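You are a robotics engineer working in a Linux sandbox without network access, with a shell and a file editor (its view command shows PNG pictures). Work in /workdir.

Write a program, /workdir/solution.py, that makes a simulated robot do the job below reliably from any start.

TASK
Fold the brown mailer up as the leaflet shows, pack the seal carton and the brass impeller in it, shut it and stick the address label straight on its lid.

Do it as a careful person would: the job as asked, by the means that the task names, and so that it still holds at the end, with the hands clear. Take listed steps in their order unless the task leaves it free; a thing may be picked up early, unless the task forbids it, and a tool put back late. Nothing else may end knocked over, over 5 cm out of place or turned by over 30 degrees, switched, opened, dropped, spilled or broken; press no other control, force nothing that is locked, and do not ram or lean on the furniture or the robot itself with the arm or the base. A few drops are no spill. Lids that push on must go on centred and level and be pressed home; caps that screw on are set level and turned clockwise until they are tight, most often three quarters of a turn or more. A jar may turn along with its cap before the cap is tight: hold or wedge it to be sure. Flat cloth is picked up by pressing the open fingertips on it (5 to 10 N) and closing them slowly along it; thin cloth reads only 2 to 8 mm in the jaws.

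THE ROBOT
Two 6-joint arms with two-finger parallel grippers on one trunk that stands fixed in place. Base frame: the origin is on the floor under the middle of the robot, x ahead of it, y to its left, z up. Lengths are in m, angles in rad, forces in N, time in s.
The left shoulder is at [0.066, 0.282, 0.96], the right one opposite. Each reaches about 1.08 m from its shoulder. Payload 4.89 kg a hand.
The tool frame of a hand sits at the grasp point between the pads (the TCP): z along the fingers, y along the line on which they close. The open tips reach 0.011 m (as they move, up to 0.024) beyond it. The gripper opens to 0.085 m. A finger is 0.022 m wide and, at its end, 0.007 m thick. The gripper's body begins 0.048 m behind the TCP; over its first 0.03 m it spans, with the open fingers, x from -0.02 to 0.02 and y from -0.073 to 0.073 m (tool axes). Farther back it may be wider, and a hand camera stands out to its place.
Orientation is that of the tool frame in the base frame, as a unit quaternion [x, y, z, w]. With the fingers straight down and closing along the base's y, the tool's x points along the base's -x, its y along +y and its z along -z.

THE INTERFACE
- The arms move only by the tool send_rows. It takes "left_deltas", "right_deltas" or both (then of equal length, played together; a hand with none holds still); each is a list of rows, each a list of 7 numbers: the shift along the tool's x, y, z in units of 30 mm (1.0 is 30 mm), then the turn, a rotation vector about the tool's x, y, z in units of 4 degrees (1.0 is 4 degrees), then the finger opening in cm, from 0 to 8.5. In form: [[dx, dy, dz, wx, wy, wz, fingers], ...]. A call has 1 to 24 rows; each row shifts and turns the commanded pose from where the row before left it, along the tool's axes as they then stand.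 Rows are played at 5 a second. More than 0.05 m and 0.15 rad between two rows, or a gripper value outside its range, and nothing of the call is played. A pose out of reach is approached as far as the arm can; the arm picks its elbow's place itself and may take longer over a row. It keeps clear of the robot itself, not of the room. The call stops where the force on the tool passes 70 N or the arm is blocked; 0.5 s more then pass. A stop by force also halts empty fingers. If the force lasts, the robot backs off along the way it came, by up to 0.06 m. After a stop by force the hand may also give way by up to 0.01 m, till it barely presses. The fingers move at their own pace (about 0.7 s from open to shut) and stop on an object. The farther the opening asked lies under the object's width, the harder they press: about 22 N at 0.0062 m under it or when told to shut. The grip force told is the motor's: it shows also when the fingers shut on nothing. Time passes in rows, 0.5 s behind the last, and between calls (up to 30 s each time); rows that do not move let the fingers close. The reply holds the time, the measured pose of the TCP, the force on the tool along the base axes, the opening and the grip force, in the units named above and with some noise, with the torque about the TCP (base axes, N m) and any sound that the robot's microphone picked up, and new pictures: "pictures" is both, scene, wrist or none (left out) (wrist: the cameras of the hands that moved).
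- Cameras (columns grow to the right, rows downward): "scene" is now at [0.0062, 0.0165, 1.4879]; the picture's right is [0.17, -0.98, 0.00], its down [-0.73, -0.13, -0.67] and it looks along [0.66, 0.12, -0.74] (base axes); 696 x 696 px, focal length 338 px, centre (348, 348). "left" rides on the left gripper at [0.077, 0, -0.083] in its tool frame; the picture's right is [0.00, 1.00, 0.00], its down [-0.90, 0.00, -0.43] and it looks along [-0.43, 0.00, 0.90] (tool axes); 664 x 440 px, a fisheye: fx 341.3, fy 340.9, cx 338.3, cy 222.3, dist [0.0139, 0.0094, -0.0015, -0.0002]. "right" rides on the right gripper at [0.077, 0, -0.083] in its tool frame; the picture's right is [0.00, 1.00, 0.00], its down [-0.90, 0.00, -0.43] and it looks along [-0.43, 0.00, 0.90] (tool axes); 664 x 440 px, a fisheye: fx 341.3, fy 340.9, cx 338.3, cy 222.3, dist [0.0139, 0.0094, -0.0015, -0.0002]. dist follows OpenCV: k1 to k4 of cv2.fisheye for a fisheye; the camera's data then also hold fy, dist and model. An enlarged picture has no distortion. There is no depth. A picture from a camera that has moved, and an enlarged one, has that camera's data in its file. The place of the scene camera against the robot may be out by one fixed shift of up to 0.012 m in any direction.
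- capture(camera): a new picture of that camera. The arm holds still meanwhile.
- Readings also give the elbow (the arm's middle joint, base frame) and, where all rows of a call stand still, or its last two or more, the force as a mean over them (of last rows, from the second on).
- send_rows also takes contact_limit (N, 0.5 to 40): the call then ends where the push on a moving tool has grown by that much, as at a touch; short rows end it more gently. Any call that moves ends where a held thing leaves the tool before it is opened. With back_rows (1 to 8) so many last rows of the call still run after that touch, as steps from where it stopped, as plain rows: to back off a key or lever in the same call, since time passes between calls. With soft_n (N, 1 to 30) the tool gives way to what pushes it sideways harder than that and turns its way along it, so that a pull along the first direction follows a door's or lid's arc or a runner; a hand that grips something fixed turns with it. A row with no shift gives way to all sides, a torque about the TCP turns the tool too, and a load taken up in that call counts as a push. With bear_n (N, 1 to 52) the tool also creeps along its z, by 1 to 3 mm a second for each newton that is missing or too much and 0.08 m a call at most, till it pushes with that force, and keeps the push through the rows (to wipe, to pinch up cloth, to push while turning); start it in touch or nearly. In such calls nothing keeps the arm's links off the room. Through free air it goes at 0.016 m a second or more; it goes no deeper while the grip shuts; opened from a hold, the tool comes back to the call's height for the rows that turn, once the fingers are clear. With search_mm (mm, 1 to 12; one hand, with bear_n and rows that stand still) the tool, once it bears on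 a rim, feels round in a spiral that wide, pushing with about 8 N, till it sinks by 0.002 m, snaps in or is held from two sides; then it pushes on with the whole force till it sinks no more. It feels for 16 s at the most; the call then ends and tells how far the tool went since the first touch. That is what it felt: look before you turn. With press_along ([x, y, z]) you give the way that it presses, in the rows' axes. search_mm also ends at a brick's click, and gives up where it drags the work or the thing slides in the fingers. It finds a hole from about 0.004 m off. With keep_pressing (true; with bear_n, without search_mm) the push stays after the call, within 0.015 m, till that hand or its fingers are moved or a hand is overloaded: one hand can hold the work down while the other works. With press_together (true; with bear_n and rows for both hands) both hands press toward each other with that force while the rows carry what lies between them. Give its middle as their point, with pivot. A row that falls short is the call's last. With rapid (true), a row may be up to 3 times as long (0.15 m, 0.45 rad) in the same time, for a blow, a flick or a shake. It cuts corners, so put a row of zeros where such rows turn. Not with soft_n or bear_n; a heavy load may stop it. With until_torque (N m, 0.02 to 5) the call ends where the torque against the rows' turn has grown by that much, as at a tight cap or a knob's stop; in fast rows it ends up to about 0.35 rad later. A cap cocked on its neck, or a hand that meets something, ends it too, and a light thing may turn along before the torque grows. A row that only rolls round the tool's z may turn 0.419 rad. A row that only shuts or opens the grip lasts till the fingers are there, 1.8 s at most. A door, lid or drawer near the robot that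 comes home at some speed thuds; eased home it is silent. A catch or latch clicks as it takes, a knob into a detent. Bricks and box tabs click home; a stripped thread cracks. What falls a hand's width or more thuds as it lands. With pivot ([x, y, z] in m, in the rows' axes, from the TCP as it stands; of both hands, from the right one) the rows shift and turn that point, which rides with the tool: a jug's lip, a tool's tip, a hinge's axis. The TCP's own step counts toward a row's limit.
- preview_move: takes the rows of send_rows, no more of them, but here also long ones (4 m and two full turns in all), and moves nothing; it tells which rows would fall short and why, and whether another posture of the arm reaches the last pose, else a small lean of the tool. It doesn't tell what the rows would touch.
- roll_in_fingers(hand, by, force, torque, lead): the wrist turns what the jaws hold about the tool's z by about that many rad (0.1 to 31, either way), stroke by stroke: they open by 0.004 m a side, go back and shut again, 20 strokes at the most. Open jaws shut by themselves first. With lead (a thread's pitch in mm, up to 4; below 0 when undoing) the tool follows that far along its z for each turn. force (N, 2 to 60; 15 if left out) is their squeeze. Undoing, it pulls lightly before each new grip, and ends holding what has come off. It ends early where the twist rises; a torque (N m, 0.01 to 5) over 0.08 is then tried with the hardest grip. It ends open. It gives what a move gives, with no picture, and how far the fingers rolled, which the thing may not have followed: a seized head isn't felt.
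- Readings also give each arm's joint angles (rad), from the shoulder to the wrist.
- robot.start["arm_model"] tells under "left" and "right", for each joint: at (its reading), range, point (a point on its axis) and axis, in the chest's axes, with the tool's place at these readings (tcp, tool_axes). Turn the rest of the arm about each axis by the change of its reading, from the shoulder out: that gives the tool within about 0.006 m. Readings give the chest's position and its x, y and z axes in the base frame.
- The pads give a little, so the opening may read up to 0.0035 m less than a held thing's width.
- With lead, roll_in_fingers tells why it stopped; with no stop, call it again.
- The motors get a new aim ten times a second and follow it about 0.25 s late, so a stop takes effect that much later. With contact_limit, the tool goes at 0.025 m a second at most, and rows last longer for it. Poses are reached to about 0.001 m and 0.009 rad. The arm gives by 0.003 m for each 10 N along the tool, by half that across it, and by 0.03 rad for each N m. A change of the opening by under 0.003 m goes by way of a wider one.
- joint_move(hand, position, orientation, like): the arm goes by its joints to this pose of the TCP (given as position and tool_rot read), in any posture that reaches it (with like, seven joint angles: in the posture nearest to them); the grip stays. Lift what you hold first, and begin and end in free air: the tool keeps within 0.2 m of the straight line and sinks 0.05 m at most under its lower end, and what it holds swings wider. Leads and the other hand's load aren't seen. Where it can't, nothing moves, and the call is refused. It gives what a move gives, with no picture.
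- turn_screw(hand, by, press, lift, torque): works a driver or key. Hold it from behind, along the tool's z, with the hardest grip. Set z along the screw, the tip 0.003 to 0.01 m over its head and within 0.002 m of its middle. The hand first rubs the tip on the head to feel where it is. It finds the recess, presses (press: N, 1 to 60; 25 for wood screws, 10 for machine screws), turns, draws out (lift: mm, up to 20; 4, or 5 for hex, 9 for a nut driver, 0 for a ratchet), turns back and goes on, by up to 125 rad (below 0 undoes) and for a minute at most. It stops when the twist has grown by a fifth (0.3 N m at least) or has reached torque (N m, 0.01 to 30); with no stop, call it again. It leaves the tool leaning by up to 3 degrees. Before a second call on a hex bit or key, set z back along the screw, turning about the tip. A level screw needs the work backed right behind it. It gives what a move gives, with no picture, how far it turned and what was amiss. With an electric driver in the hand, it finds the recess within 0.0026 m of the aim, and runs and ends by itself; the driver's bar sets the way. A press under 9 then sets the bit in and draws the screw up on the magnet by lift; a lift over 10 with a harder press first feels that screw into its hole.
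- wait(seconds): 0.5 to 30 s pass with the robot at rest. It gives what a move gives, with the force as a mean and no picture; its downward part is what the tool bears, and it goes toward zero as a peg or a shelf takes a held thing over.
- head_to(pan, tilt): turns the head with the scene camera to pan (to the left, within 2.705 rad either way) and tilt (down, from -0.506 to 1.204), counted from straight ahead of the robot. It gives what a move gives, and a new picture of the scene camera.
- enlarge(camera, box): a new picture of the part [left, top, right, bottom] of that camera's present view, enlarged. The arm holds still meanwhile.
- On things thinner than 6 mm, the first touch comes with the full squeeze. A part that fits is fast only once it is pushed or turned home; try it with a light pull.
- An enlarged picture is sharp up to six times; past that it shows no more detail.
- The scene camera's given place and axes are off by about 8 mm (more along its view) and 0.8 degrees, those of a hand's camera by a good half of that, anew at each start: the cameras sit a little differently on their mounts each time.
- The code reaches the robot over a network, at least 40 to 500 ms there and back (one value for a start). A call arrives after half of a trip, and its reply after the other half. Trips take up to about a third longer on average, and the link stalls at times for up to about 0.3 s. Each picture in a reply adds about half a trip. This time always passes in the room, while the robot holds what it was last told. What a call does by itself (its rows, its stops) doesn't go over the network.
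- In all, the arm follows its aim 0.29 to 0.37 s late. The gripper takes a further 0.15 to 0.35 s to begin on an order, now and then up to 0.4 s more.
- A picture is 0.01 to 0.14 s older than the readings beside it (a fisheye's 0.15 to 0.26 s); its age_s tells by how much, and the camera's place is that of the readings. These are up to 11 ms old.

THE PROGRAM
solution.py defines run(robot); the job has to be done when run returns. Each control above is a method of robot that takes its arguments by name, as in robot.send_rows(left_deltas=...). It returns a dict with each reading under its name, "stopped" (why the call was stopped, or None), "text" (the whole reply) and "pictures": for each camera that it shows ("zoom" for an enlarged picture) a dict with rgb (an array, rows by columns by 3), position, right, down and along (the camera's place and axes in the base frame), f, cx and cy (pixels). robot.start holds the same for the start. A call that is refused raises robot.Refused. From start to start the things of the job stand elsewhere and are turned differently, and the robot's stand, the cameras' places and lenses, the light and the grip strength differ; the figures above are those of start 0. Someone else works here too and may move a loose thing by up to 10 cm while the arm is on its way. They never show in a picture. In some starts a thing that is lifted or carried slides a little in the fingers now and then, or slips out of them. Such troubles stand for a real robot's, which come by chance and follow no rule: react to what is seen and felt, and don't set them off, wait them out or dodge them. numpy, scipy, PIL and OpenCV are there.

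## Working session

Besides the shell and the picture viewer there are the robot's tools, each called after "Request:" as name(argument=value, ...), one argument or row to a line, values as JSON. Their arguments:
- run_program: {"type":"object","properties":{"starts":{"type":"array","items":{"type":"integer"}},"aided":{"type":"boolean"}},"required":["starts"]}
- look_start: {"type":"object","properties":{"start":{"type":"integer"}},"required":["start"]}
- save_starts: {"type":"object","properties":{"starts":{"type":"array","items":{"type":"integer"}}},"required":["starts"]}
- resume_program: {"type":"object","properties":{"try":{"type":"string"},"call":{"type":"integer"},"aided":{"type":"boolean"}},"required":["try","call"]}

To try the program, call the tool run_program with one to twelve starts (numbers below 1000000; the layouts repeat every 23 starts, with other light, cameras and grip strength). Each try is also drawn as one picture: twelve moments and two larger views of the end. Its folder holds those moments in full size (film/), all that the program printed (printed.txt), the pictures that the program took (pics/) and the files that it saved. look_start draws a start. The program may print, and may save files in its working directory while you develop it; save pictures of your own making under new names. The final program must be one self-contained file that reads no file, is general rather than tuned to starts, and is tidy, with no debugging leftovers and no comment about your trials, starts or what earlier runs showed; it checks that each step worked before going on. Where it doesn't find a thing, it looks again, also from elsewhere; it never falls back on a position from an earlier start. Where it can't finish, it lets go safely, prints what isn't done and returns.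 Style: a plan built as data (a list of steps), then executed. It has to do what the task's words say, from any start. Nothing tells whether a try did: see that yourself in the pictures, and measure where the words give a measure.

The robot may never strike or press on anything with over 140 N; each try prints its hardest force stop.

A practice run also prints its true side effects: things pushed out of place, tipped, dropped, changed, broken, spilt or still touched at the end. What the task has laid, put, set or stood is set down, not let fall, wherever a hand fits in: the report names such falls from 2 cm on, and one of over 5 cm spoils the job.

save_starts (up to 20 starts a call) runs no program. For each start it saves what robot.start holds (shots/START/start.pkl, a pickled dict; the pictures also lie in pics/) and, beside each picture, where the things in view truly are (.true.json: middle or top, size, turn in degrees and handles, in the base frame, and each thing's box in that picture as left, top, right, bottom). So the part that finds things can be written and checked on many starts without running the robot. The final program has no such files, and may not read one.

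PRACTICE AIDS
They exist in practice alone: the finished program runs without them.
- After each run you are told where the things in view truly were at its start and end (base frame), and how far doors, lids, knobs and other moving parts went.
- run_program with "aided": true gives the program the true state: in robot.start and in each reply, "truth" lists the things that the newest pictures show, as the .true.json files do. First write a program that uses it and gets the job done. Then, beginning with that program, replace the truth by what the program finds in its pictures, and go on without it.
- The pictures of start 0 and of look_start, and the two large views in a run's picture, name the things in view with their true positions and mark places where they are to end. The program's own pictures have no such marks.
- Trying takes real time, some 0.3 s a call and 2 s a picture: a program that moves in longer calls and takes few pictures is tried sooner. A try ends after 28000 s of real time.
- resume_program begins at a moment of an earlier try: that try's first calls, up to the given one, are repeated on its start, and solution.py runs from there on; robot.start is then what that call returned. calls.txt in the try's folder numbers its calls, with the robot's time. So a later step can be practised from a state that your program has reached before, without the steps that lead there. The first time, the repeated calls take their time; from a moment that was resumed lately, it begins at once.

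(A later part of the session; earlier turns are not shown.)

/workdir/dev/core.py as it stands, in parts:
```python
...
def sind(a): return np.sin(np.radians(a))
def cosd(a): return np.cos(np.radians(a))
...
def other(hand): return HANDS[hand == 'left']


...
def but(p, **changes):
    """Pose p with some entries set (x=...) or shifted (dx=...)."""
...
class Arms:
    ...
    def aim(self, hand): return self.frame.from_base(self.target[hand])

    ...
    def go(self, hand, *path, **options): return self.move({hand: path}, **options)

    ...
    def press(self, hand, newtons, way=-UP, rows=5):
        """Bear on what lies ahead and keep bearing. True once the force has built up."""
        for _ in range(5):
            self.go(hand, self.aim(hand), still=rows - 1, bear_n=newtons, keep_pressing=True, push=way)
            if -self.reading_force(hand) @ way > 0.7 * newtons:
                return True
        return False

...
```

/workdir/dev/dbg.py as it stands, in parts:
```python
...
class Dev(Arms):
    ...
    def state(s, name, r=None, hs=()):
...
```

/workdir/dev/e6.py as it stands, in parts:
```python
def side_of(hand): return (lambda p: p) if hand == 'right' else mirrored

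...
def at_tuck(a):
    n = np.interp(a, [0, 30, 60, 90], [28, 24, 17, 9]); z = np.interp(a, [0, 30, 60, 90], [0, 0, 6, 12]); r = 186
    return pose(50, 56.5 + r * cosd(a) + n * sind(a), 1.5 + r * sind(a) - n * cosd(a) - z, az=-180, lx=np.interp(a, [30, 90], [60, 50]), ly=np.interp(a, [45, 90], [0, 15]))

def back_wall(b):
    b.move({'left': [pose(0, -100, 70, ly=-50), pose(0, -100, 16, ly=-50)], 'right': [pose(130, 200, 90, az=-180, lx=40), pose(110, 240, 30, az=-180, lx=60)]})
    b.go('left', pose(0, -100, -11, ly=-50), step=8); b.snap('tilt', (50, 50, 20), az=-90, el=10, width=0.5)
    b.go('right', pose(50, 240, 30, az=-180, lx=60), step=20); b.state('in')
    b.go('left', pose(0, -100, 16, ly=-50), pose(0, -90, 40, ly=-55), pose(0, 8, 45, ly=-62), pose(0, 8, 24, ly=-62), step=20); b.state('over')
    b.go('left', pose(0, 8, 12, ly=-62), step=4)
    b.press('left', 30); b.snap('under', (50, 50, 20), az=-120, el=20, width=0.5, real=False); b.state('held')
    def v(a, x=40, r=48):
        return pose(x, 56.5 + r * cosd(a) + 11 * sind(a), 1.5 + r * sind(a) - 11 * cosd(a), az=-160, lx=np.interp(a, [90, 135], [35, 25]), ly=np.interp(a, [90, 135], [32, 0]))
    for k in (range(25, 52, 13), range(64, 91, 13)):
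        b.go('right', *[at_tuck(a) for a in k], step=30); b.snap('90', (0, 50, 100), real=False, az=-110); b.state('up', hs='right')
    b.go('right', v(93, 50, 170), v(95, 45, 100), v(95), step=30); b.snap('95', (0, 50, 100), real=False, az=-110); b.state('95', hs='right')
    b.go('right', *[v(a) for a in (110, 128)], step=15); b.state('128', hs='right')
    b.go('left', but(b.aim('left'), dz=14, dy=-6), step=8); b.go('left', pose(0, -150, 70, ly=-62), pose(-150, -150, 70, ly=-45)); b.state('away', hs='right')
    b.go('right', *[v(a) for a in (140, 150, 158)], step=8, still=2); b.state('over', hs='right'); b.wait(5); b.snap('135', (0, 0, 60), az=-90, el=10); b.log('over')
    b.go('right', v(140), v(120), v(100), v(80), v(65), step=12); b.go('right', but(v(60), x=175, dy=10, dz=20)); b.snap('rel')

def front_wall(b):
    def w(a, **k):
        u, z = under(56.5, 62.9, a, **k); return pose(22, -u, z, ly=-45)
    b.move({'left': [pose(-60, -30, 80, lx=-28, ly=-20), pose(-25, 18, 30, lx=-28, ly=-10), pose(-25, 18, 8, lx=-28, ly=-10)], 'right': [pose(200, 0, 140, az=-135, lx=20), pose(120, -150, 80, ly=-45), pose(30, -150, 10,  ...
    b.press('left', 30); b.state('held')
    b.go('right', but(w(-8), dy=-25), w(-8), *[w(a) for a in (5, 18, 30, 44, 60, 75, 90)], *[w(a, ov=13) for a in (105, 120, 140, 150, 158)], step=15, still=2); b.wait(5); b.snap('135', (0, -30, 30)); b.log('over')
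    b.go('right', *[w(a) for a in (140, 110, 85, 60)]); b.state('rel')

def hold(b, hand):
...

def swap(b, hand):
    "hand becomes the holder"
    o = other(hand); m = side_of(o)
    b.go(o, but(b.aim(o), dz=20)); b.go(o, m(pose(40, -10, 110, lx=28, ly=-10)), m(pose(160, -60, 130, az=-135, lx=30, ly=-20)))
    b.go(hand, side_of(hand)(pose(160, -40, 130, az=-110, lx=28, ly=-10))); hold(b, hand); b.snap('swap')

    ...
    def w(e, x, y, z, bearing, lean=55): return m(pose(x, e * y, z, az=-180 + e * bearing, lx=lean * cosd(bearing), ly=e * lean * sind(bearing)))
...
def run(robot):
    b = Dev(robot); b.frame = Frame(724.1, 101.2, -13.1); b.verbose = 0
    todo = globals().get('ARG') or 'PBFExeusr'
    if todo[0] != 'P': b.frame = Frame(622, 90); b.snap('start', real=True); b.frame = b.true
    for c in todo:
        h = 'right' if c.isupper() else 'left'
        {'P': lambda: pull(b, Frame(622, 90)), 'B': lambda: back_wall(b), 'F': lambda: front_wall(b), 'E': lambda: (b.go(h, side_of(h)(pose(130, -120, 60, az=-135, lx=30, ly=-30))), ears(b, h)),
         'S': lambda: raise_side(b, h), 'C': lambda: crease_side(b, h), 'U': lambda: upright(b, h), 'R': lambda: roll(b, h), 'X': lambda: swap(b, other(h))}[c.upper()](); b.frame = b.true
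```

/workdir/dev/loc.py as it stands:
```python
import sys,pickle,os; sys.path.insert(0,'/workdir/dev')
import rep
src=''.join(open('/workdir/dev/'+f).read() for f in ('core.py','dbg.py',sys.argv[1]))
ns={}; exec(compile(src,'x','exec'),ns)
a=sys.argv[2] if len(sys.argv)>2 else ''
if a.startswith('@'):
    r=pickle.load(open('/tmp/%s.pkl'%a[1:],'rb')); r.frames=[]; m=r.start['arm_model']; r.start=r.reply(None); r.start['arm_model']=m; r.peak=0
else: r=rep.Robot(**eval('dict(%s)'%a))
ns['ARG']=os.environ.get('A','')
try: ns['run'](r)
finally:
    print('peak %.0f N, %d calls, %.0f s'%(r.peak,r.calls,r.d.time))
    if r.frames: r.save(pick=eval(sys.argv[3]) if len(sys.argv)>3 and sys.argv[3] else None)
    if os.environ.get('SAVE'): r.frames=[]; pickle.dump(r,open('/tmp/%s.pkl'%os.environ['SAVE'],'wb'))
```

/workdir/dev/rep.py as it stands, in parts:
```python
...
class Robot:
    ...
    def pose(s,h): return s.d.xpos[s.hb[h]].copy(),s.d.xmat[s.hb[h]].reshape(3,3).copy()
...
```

View /tmp/a.png

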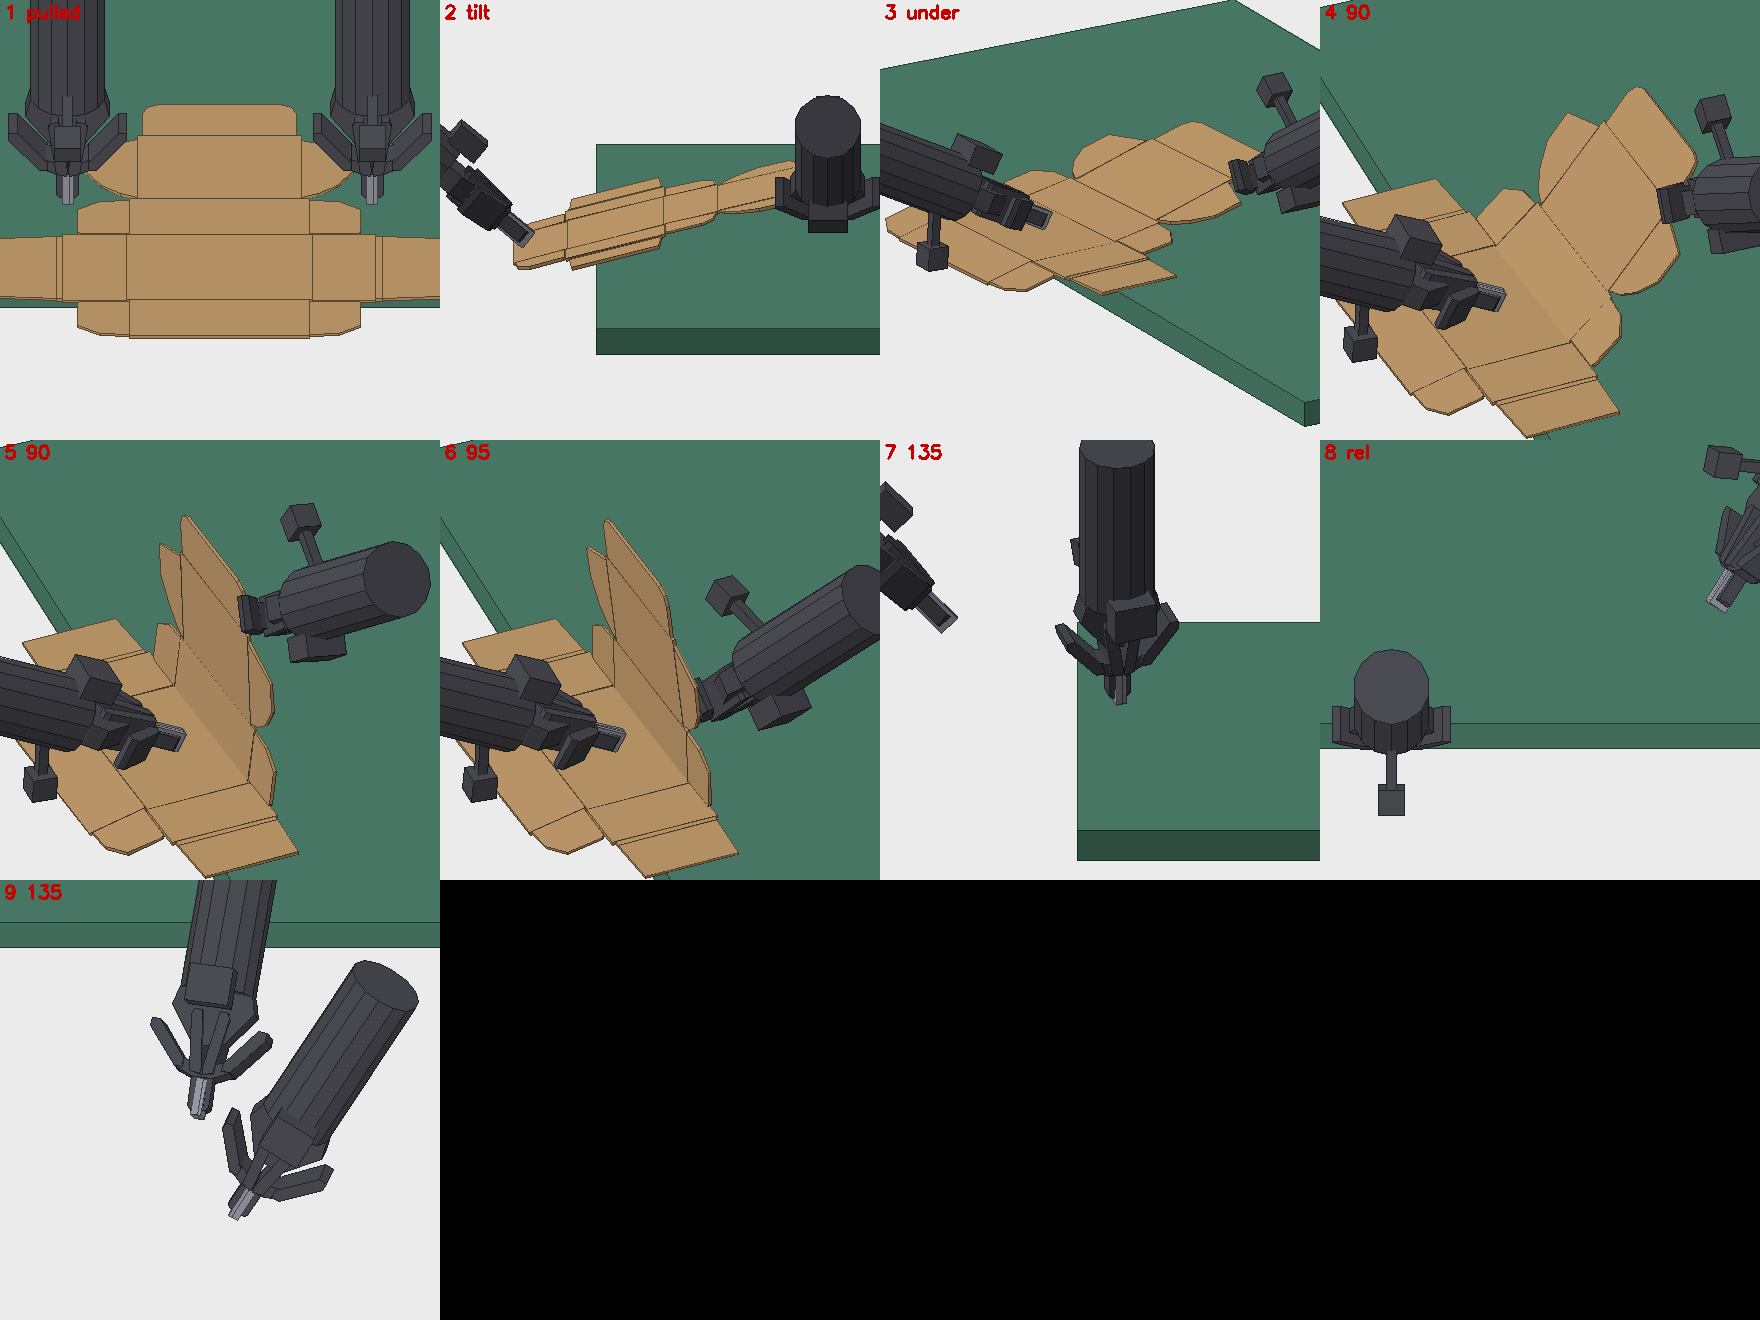

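```bash
cd /workdir/dev; python3 - <<'E'
s=open('e6.py').read()
s=s.replace("""    b.go('left', but(b.aim('left'), dz=14, dy=-6), step=8); b.go('left', pose(0, -150, 70, ly=-62), pose(-150, -150, 70, ly=-45)); b.state('away', hs='right')
""","")
s=s.replace("pose(130, 200, 90, az=-180, lx=40), pose(110, 240, 30, az=-180, lx=60)]","pose(130, 200, 90, az=-180, lx=40), pose(110, 262, 30, az=-165, lx=58, ly=15)]").replace("b.go('right', pose(50, 240, 30, az=-180, lx=60), step=20)","b.go('right', pose(54, 246, 30, az=-165, lx=58, ly=15), step=20)")
s=s.replace("pose(0, 8, 45, ly=-62), pose(0, 8, 24, ly=-62)","pose(-12, 2, 45, ly=-66), pose(-12, 2, 24, ly=-66)").replace("pose(0, 8, 12, ly=-62)","pose(-12, 2, 12, ly=-66)").replace("def v(a, x=40","def v(a, x=45")
s=s.replace("return pose(50, 56.5 + r * cosd(a) + n * sind(a), 1.5 + r * sind(a) - n * cosd(a) - z, az=-180, lx=np.interp(a, [30, 90], [60, 50]), ly=np.interp(a, [45, 90], [0, 15]))","return pose(54, 56.5 + r * cosd(a) + n * sind(a), 1.5 + r * sind(a) - n * cosd(a) - z, az=-165, lx=np.interp(a, [30, 90], [58, 48]), ly=15)").replace("r = 186","r = 190")
s=s.replace("b.verbose = 0","b.verbose = b.local and __import__('os').environ.get('V')")
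s=s.replace("for a in (140, 150, 158)], step=8","for a in (140, 150, 157)], step=8")
open('e6.py','w').write(s)
E
V=1 A=PBF SAVE=s1 python3 loc.py e6.py "" 
```

```text
  c5 t10 #1 pulled @[-1.  1.  1.] -0/0 padleft-1>left_back_ear padleft-1>left_outer_wall padleft-1>top padleft1>left_outer_wall padleft1>top padright-1>right_outer_wall padright-1>top padright1>right_outer_wall padright1>top
  c7 t16 #2 tilt @[-0. -1.  7.] 0/14 padleft-1>front_wall padleft1>front_wall
  c8 t17 in @[ 0. -1.  7.] 0/14 padleft-1>front_wall padleft1>front_wall
  c9 t20 over @[-0. -1.  6.] 0/12 padleft-1>front_wall padleft1>front_wall padright-1>tuck_flap
  c11 t23 #3 under @[-0. -0.  1.] 0/0 BW=11 Lid=8 padleft-1>floor padleft1>floor padright-1>tuck_flap
  c11 t23 held @[-0. -0.  1.] 0/0 BW=11 Lid=8 
  c12 t25 #4 90 @[-0. -0.  1.] 0/0 BW=43 Lid=9 TF=2 backright-1>tuck_flap padleft-1>floor padleft1>floor padright-1>tuck_flap
  c12 t25 up @[-0. -0.  1.] 0/0 BW=43 Lid=9 TF=2 R[ 53.9 192.3 131.2] F[ 0.3  0.2 -0.9] 
  c13 t27 #5 90 @[-0. -0.  1.] 0/0 BW=85 Lid=8 TF=2 backright-1>tuck_flap padleft-1>floor padleft1>floor
  c13 t27 up @[-0. -0.  1.] 0/0 BW=85 Lid=8 TF=2 R[ 54.3  65.8 180.1] F[ 0.4  0.5 -0.1] 
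  c14 t30 #6 95 @[-0. -0.  1.] 0/0 BW=92 Lid=5 RLW=2 backright-1>tuck_flap couplerright-1>lid couplerright-1>right_lid_wing padleft-1>floor padleft1>floor padright-1>lid padright-1>tuck_flap
  c14 t30 95 @[-0. -0.  1.] 0/0 BW=92 Lid=5 RLW=2 R[45.4 62.2 53. ] F[ 0.6  1.1 -0.1] 
  c15 t31 128 @[-0. -0.  1.] 0/0 BW=121 R[45.1 37.  45.5] F[1.7 2.2 0.9] couplerright-1>right_lid_wing padleft-1>floor padleft1>floor padright-1>back_wall
  c16 t33 over @[ 0. -2.  1.] -1/0 BW=141 LBE=-14 RBE=-14 R[45.7 20.3 35.7] F[ 1.4 20.4 20.4] padleft-1>floor padleft1>floor padright-1>back_wall sboxleft>lid
  c17 t38 #7 135 @[ 0. -2.  1.] -1/0 BW=141 LBE=-15 RBE=-15 padleft-1>floor padleft1>floor padright-1>back_wall sboxleft>lid
over t=38 L[-10.9  -0.6  12.9] F[ 0.4 -2.  33.3] R[45.6 19.7 35.8] F[ 1.  17.5 20.6] 
  c19 t42 #8 rel @[ 0. -2.  1.] -1/0 BW=84 couplerright-1>right_lid_wing padleft-1>floor padleft1>floor padright-1>back_wall sboxleft>lid
  c21 t49 held @[-2. -1.  1.] -0/0 BW=82 padleft-1>floor padleft1>floor
  ARMS CLOSE 0.028
  c23 t59 #9 135 @[-2.  0.  1.] 0/0 BW=82 FW=140 LFE=-12 RFE=-12 linkleft1>front_wall padleft1>floor padright-1>front_wall padright1>front_wall
over t=59 L[-27.   18.4   6.6] F[ 0.4  7.9 33.2] R[ 21.1 -28.5  27.4] F[  0.6 -29.1  48.5] 
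  ARMS CLOSE 0.027
  c24 t60 rel @[-2.  0.  1.] 0/0 BW=82 FW=83 linkleft1>front_wall padleft1>floor padright-1>front_wall padright1>front_wall
peak 58 N, 22 calls, 60 s
```

```bash
cd /workdir/dev; python3 - <<'E'
s=open('e6.py').read()
s=s.replace("pose(-25, 18, 30, lx=-28, ly=-10), pose(-25, 18, 8, lx=-28, ly=-10)","pose(-28, 24, 30, lx=-28, ly=-6), pose(-28, 24, 8, lx=-28, ly=-6)").replace("(105, 120, 140, 150, 158)","(105, 120, 140, 150, 156)")
s=s.replace("    b.go('right', *[w(a) for a in (140, 110, 85, 60)]); b.state('rel')","    b.go('right', *[w(a) for a in (140, 110, 85, 60)]); b.state('rel')\n    b.go('left', but(b.aim('left'), dz=20)); b.go('left', pose(-25, 0, 25, lx=-28, ly=-10), pose(-25, 0, 8, lx=-28, ly=-10)); b.press('left', 30)")
open('e6.py','w').write(s)
E
A=PBFE SAVE=s1 python3 loc.py e6.py "" | tail -12; V=1 A=xeusr SAVE=s2 python3 loc.py e6.py @s1 "range(1,13)"
```

```text
  c19 t42 #8 rel @[ 0. -2.  1.] -1/0 BW=84
  c21 t49 held @[-2. -1.  1.] -0/0 BW=81
  c23 t59 #9 135 @[-2. -0.  1.] 0/0 BW=81 FW=158 LFE=-90 RFE=-90
over t=59 L[-30.1  23.6   6. ] F[ 0.7  2.2 34.1] R[ 21.1 -23.6  20.7] F[  0.4 -13.4  18.9] 
  c24 t60 rel @[-2. -0.  1.] 0/0 BW=81 FW=95 LFE=-49 RFE=-48
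  c30 t74 #10 ear @[-0. -0.  1.] -0/0 BW=81 FW=94 LFE=-48 RFE=-48
  c30 t74 ear @[-0. -0.  1.] -0/0 BW=81 FW=94 LFE=-48 RFE=-48
  c31 t75 rel @[-0. -0.  1.] -0/0 BW=80 FW=94 LFE=-48 RFE=-48
  c32 t81 #11 ear @[-0. -0.  1.] -0/0 BW=76 FW=94 LFE=-48 RBE=149 RFE=-48
  c32 t81 ear @[-0. -0.  1.] -0/0 BW=76 FW=94 LFE=-48 RBE=149 RFE=-48
  c33 t83 rel @[-0. -0.  1.] -0/0 BW=75 FW=94 LFE=-48 RBE=85 RFE=-48
peak 47 N, 31 calls, 83 s
  c0 t83 #1 start @[-4. -2.  1.] -1/0 BW=75 FW=94 LFE=-48 RBE=85 RFE=-48 
  c5 t93 #2 swap @[0. 0. 1.] 0/0 BW=75 FW=94 LFE=-48 RBE=85 RFE=-47 padleft1>floor padright-1>floor
  c8 t102 #3 ear @[ 0. -0.  1.] 0/0 BW=75 FW=93 LFE=-47 RBE=85 RFE=-47 padright-1>floor
  c8 t102 ear @[ 0. -0.  1.] 0/0 BW=75 FW=93 LFE=-47 RBE=85 RFE=-47 
  c9 t104 rel @[ 0. -0.  1.] 0/0 BW=75 FW=93 LFE=-47 RBE=85 RFE=-47 padright-1>floor
  c10 t109 #4 ear @[ 0. -0.  1.] 0/0 BW=75 FW=93 LBE=149 LFE=-47 RBE=84 RFE=-47 backleft1>left_back_ear couplerright-1>right_back_ear padleft-1>left_back_ear padleft1>left_back_ear padright-1>floor
  c10 t109 ear @[ 0. -0.  1.] 0/0 BW=75 FW=93 LBE=149 LFE=-47 RBE=84 RFE=-47 
  c11 t111 rel @[ 0. -0.  1.] 0/0 BW=75 FW=93 LBE=86 LFE=-47 RBE=84 RFE=-47 padleft-1>left_back_ear padleft1>left_back_ear padright-1>floor
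  c12 t115 back @[-0. -0.  1.] -0/0 BW=87 FW=93 LBE=86 LFE=-47 Lid=12 RBE=83 RFE=-47 L[-54.5  51.6 179.4] F[-0.3  1.6 -0.5] backleft1>tuck_flap couplerright-1>right_back_ear padright-1>floor
  c13 t120 rel @[-0. -0.  1.] 0/0 BW=84 FW=93 LBE=86 LFE=-47 RBE=83 RFE=-47 backleft1>tuck_flap couplerright-1>right_back_ear padright-1>floor
  c14 t121 front @[-0.  0.  1.] 0/0 BW=84 FW=93 LBE=85 LFE=-47 RBE=83 RFE=-47 L[-45.2 -65.9  44.7] F[0.1 0.3 0.1] padright-1>floor
  c15 t122 rel @[-0.  0.  1.] 0/0 BW=84 FW=93 LBE=85 LFE=-47 RBE=83 RFE=-47 padright-1>floor
  c16 t124 #5 ready @[0. 0. 1.] -0/0 BW=84 FW=93 LBE=85 LFE=-47 RBE=83 RFE=-47 padright-1>floor
  c17 t128 #6 85 @[0. 0. 1.] -0/0 BW=83 FW=91 LBE=89 LFE=-62 LIW=4 LOW=84 LWT=5 RBE=83 RFE=-47 backleft-1>left_inner_wall linkleft-1>left_inner_wall linkleft1>left_inner_wall padleft-1>left_inner_wall padright-1>floor
  c18 t130 #7 a @[ 0. -0.  1.] 0/0 BW=83 FW=86 LBE=89 LFE=-65 LIW=4 LOW=88 LWT=5 RBE=83 RFE=-47 backleft-1>left_inner_wall knuckleleft-1>left_inner_wall padleft-1>left_inner_wall padright-1>floor
  c19 t132 #8 b @[ 0. -0.  1.] 0/0 BW=83 FW=85 LBE=99 LFE=-66 LIW=11 LOW=91 LWT=58 RBE=83 RFE=-47 backleft-1>left_inner_wall padleft-1>left_inner_wall padright-1>floor
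  c20 t133 #9 c @[ 0. -0.  1.] 0/0 BW=83 FW=84 LBE=90 LFE=-65 LIW=9 LOW=90 LWT=87 RBE=83 RFE=-46 padleft-1>left_inner_wall padright-1>floor
  c20 t133 c @[ 0. -0.  1.] 0/0 BW=83 FW=84 LBE=90 LFE=-65 LIW=9 LOW=90 LWT=87 RBE=83 RFE=-46 L[-74.5   0.7  53.8] F[-0.9 -0.1  2.3] g62.2 
  c21 t134 #10 d @[ 0. -0.  1.] 0/0 BW=83 FW=84 LBE=91 LFE=-64 LIW=29 LOW=89 LWT=94 RBE=83 RFE=-46 padleft-1>left_inner_wall padleft1>left_outer_wall padright-1>floor
  c21 t134 d @[ 0. -0.  1.] 0/0 BW=83 FW=84 LBE=91 LFE=-64 LIW=28 LOW=89 LWT=94 RBE=83 RFE=-46 L[-73.1   0.8  38.8] F[-0.1 -0.3  3.6] g48.5 
  ARMS CLOSE 0.028
  c22 t136 #11 e @[ 0. -0.  1.] 0/0 BW=84 FW=84 LBE=94 LFE=-65 LIW=51 LOW=91 LWT=94 RBE=83 RFE=-46 padleft-1>left_inner_wall padleft1>left_outer_wall padright-1>floor
e t=136 L[-79.    0.8  34.7] F[-3.   0.2  6.2] g30.4 
  c23 t137 loose @[ 0. -0.  1.] -0/0 BW=84 FW=84 LBE=91 LFE=-65 LIW=80 LOW=90 LWT=96 RBE=83 RFE=-46 L[-88.2   0.6  30.1] F[-0.   0.2  4.1] g12.0 padleft-1>left_inner_wall padleft1>left_outer_wall padright-1>floor
  !! sound: a click
  c24 t139 #12 pinch @[ 0. -0.  1.] -0/0 BW=84 FW=84 LBE=90 LFE=-65 LIW=81 LOW=90 LWT=99 RBE=83 RFE=-46 padleft-1>left_inner_wall padleft1>left_outer_wall padright-1>floor
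pinch t=139 L[-89.3   0.6  30.1] F[-5.2  0.1  4. ] g9.4 
  c25 t141 #13 down @[ 1. -0.  1.] -0/0 BW=85 FW=84 LBE=90 LFE=-65 LIW=79 LOW=90 LWT=101 RBE=83 RFE=-46 padleft-1>left_inner_wall padleft1>left_outer_wall padright-1>floor
down t=141 L[-89.3   0.6  26.9] F[-5.5 -0.  12.7] g9.3 
  c27 t143 #14 done @[1. 1. 1.] -0/0 BW=76 FW=83 LBE=117 LFE=-49 LIW=89 LOW=59 LWT=91 RBE=82 RFE=-46 padleft-1>left_inner_wall padleft1>left_outer_wall padright-1>floor
peak 37 N, 58 calls, 143 s
```

```bash
cd /workdir/dev; python3 - <<'E'
s=open('e6.py').read()
s=s.replace("(105, 120, 140, 150, 156)","(105, 120, 140, 147 if b.local else 155)").replace("'PBFExeusr'","'PBFExeusrXSR'")
s=s.replace("def swap(b, hand):\n    \"hand becomes the holder\"\n    o = other(hand); m = side_of(o)\n","def swap(b, hand):\n    \"hand becomes the holder\"\n    o = other(hand); m = side_of(o); b.go(hand, side_of(hand)(pose(170, -40, 130, az=-110, lx=28, ly=-10)))\n")
open('e6.py','w').write(s)
E
A=PBFE SAVE=s1 python3 loc.py e6.py "" | tail -12; A=xeusrXSR SAVE=s2 python3 loc.py e6.py @s1 "[1,2,3,4,5,7,9,10,13,14,16,25]"; cd ..;  cat dev/core.py dev/dbg.py dev/e6.py > solution.py
```

```text
  c19 t42 #8 rel @[ 0. -2.  1.] -1/0 BW=84
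  c21 t49 held @[-2. -1.  1.] -0/0 BW=81
  c23 t58 #9 135 @[-2. -0.  1.] 0/0 BW=81 FW=136 LFE=-8 RFE=-8
over t=58 L[-30.1  23.7   6. ] F[ 0.7  2.3 34.1] R[ 21.1 -29.7  29. ] F[  0.5 -20.3  23.5] 
  c24 t60 rel @[-2. -0.  1.] 0/0 BW=81 FW=81
  c30 t73 #10 ear @[-0. -0.  1.] -0/0 BW=81 FW=74 RFE=149
  c30 t73 ear @[-0. -0.  1.] -0/0 BW=81 FW=74 RFE=149
  c31 t75 rel @[-0. -0.  1.] -0/0 BW=81 FW=74 RFE=86
  c32 t81 #11 ear @[-0. -0.  1.] -0/0 BW=75 FW=74 RBE=149 RFE=91
  c32 t81 ear @[-0. -0.  1.] -0/0 BW=75 FW=74 RBE=149 RFE=91
  c33 t83 rel @[-0. -0.  1.] -0/0 BW=75 FW=73 RBE=86 RFE=86
peak 40 N, 31 calls, 83 s
  c0 t83 #1 start @[-4. -2.  1.] -1/0 BW=75 FW=73 RBE=86 RFE=86
  c6 t94 #2 swap @[ -1. -29.  -1.] 16/19 BW=63 FW=92 RBE=71 RFE=86
  c9 t103 #3 ear @[ 0. -1. -2.] -0/19 BW=63 FW=92 LFE=147 RBE=68 RFE=85
  c9 t103 ear @[ 0. -1. -2.] -0/19 BW=63 FW=92 LFE=147 RBE=68 RFE=85
  c10 t105 rel @[ 0. -1. -2.] -0/18 BW=64 FW=92 LFE=107 RBE=69 RFE=85
  c11 t110 #4 ear @[ 0. -0. -1.] -1/17 BW=73 FW=92 LBE=165 LFE=107 RBE=62 RFE=84
  c11 t110 ear @[ 0. -0. -1.] -1/17 BW=73 FW=92 LBE=165 LFE=107 RBE=62 RFE=84
  c12 t112 rel @[ 0. -0. -1.] -1/17 BW=73 FW=92 LBE=95 LFE=107 RBE=62 RFE=84
  c13 t116 back @[-0. -0. -2.] 0/18 BW=73 FW=92 LBE=95 LFE=107 Lid=7 RBE=62 RFE=83 TF=6 L[-55.5  51.6 180. ] F[-1.8  2.1 -0.2]
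  c14 t120 rel @[-0. -1. -1.] -0/17 BW=75 FW=92 LBE=95 LFE=106 RBE=61 RFE=83
  c15 t122 front @[-0. -1. -1.] -0/17 BW=75 FW=92 LBE=95 LFE=106 RBE=61 RFE=82 L[-44.8 -66.5  45.3] F[-0.1 -3.1  1.6]
  c16 t123 rel @[-0. -1. -1.] -0/17 BW=75 FW=92 LBE=95 LFE=106 RBE=61 RFE=82
  c17 t125 #5 ready @[ 0.  2. -1.] -1/16 BW=74 FW=92 LBE=95 LFE=106 RBE=61 RFE=82
  c18 t129 #6 85 @[ 3. 16.  5.] -12/12 BW=72 FW=92 LBE=95 LFE=106 LIW=3 LOW=85 LWT=4 RBE=62 RFE=81
  c19 t131 #7 a @[ 6. 24.  1.] -16/0 BW=70 FW=88 LBE=95 LFE=85 LOW=47 RBE=64 RFE=56
  c20 t133 #8 b @[ 6. 24.  1.] -16/0 BW=70 FW=87 LBE=95 LFE=85 LOW=47 RBE=64 RFE=56
  c21 t134 #9 c @[ 6. 24.  1.] -16/0 BW=70 FW=87 LBE=95 LFE=85 LOW=47 RBE=64 RFE=56
  c21 t134 c @[ 6. 24.  1.] -16/0 BW=70 FW=87 LBE=95 LFE=85 LOW=47 RBE=64 RFE=56 L[-74.8   0.1  53.7] F[ 0.3 -0.  -0.4] g62.0
  c22 t135 #10 d @[ 6. 24.  1.] -16/0 BW=70 FW=88 LBE=95 LFE=85 LOW=46 RBE=64 RFE=56
  c22 t135 d @[ 6. 24.  1.] -16/0 BW=70 FW=88 LBE=95 LFE=85 LOW=46 RBE=64 RFE=56 L[-73.7   0.3  38.3] F[-0.2 -0.  -0.1] g48.1
  ARMS CLOSE 0.025
  c23 t137 #11 e @[13. 24.  1.] -15/0 BW=70 FW=83 LBE=95 LFE=85 LOW=45 RBE=64 RFE=59
e t=137 L[-78.9   0.4  33.5] F[-0.1  0.1 -0.2] g28.0 
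  c24 t138 loose @[16. 23.  1.] -14/0 BW=70 FW=83 LBE=94 LFE=80 LOW=43 RBE=64 RFE=61 L[-88.4   0.8  29.8] F[ 1.6 -0.3  0.9] g10.4
  c25 t140 #12 pinch @[14. 23.  1.] -14/0 BW=70 FW=83 LBE=94 LFE=76 LOW=34 RBE=64 RFE=60
pinch t=140 L[-88.5   0.5  30.5] F[5.5 0.5 2.5] g3.2 
  c26 t142 #13 down @[14. 23.  1.] -14/0 BW=70 FW=84 LBE=94 LFE=76 LOW=31 RBE=64 RFE=59
down t=142 L[-88.3   1.   29.5] F[ 6.6  2.6 19.1] g3.0 
  c28 t144 #14 done @[14. 23.  1.] -14/0 BW=70 FW=82 LBE=94 LFE=76 LOW=33 RBE=64 RFE=60
  c34 t154 #15 swap @[ 0. -1.  2.] 0/0 BW=70 FW=87 LBE=94 LFE=75 LOW=19 RBE=65 RFE=65
  c35 t157 #16 ready @[-0. -0.  3.] 0/1 BW=70 FW=87 LBE=94 LFE=75 LOW=19 RBE=65 RFE=65
  c36 t161 #17 85 @[-1.  1.  8.] 2/4 BW=70 FW=81 LBE=94 LFE=64 LOW=22 RBE=85 RFE=87 RIW=3 ROW=79 RWT=4
  c37 t163 #18 a @[1. 3. 7.] 2/3 BW=70 FW=82 LBE=94 LFE=61 LOW=19 RBE=89 RFE=89 RIW=3 ROW=88 RWT=4
  c38 t165 #19 b @[-92.  18.   1.] -4/0 BW=69 FW=76 LBE=94 LFE=66 LOW=34 RBE=86 RFE=86 ROW=61 RWT=14
  c39 t166 #20 c @[-107.   20.    1.] -5/0 BW=69 FW=76 LBE=94 LFE=67 LOW=34 RBE=85 RFE=83 RIW=2 ROW=63 RWT=15
  c39 t166 c @[-107.   20.    1.] -5/0 BW=69 FW=76 LBE=94 LFE=67 LOW=34 RBE=85 RFE=84 RIW=2 ROW=63 RWT=15 R[76.   0.1 54.3] F[ 0.1 -0.1  0. ] g62.0
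  c40 t167 #21 d @[-108.   21.    1.] -5/0 BW=69 FW=76 LBE=94 LFE=67 LOW=34 RBE=85 RFE=82 RIW=2 ROW=65 RWT=15
  c40 t167 d @[-108.   20.    1.] -5/0 BW=69 FW=76 LBE=94 LFE=67 LOW=34 RBE=85 RFE=82 RIW=2 ROW=65 RWT=15 R[74.7  0.1 38.9] F[ 0.4 -0.2  0.4] g48.0
  ARMS CLOSE 0.026
  c41 t168 #22 e @[-108.   21.    1.] -5/0 BW=69 FW=75 LBE=94 LFE=67 LOW=34 RBE=85 RFE=83 RIW=2 ROW=67 RWT=17
e t=168 R[79.8  0.5 33.9] F[ 0.3 -0.2  0.2] g28.0 
  c42 t170 loose @[-108.   21.    1.] -5/0 BW=69 FW=75 LBE=93 LFE=67 LOW=34 RBE=85 RFE=82 RIW=2 ROW=63 RWT=15 R[89.5  1.  29.9] F[ 0.1 -0.1  0.2] g10.0
  c43 t172 #23 pinch @[-108.   21.    1.] -5/0 BW=69 FW=75 LBE=93 LFE=67 LOW=34 RBE=85 RFE=82 ROW=62 RWT=15
pinch t=172 R[89.5  1.  29.9] F[ 0.2 -0.1 -0.1] 
  c44 t173 #24 down @[-108.   21.    1.] -5/0 BW=69 FW=75 LBE=93 LFE=67 LOW=35 RBE=85 RFE=81 ROW=61 RWT=14
down t=173 R[89.5  1.  23.9] F[0.4 0.2 0.1] 
  c46 t176 #25 done @[-108.   21.    1.] -5/0 BW=69 FW=75 LBE=93 LFE=67 LOW=35 RBE=85 RFE=81 ROW=50 RWT=13
peak 37 N, 77 calls, 176 s
```

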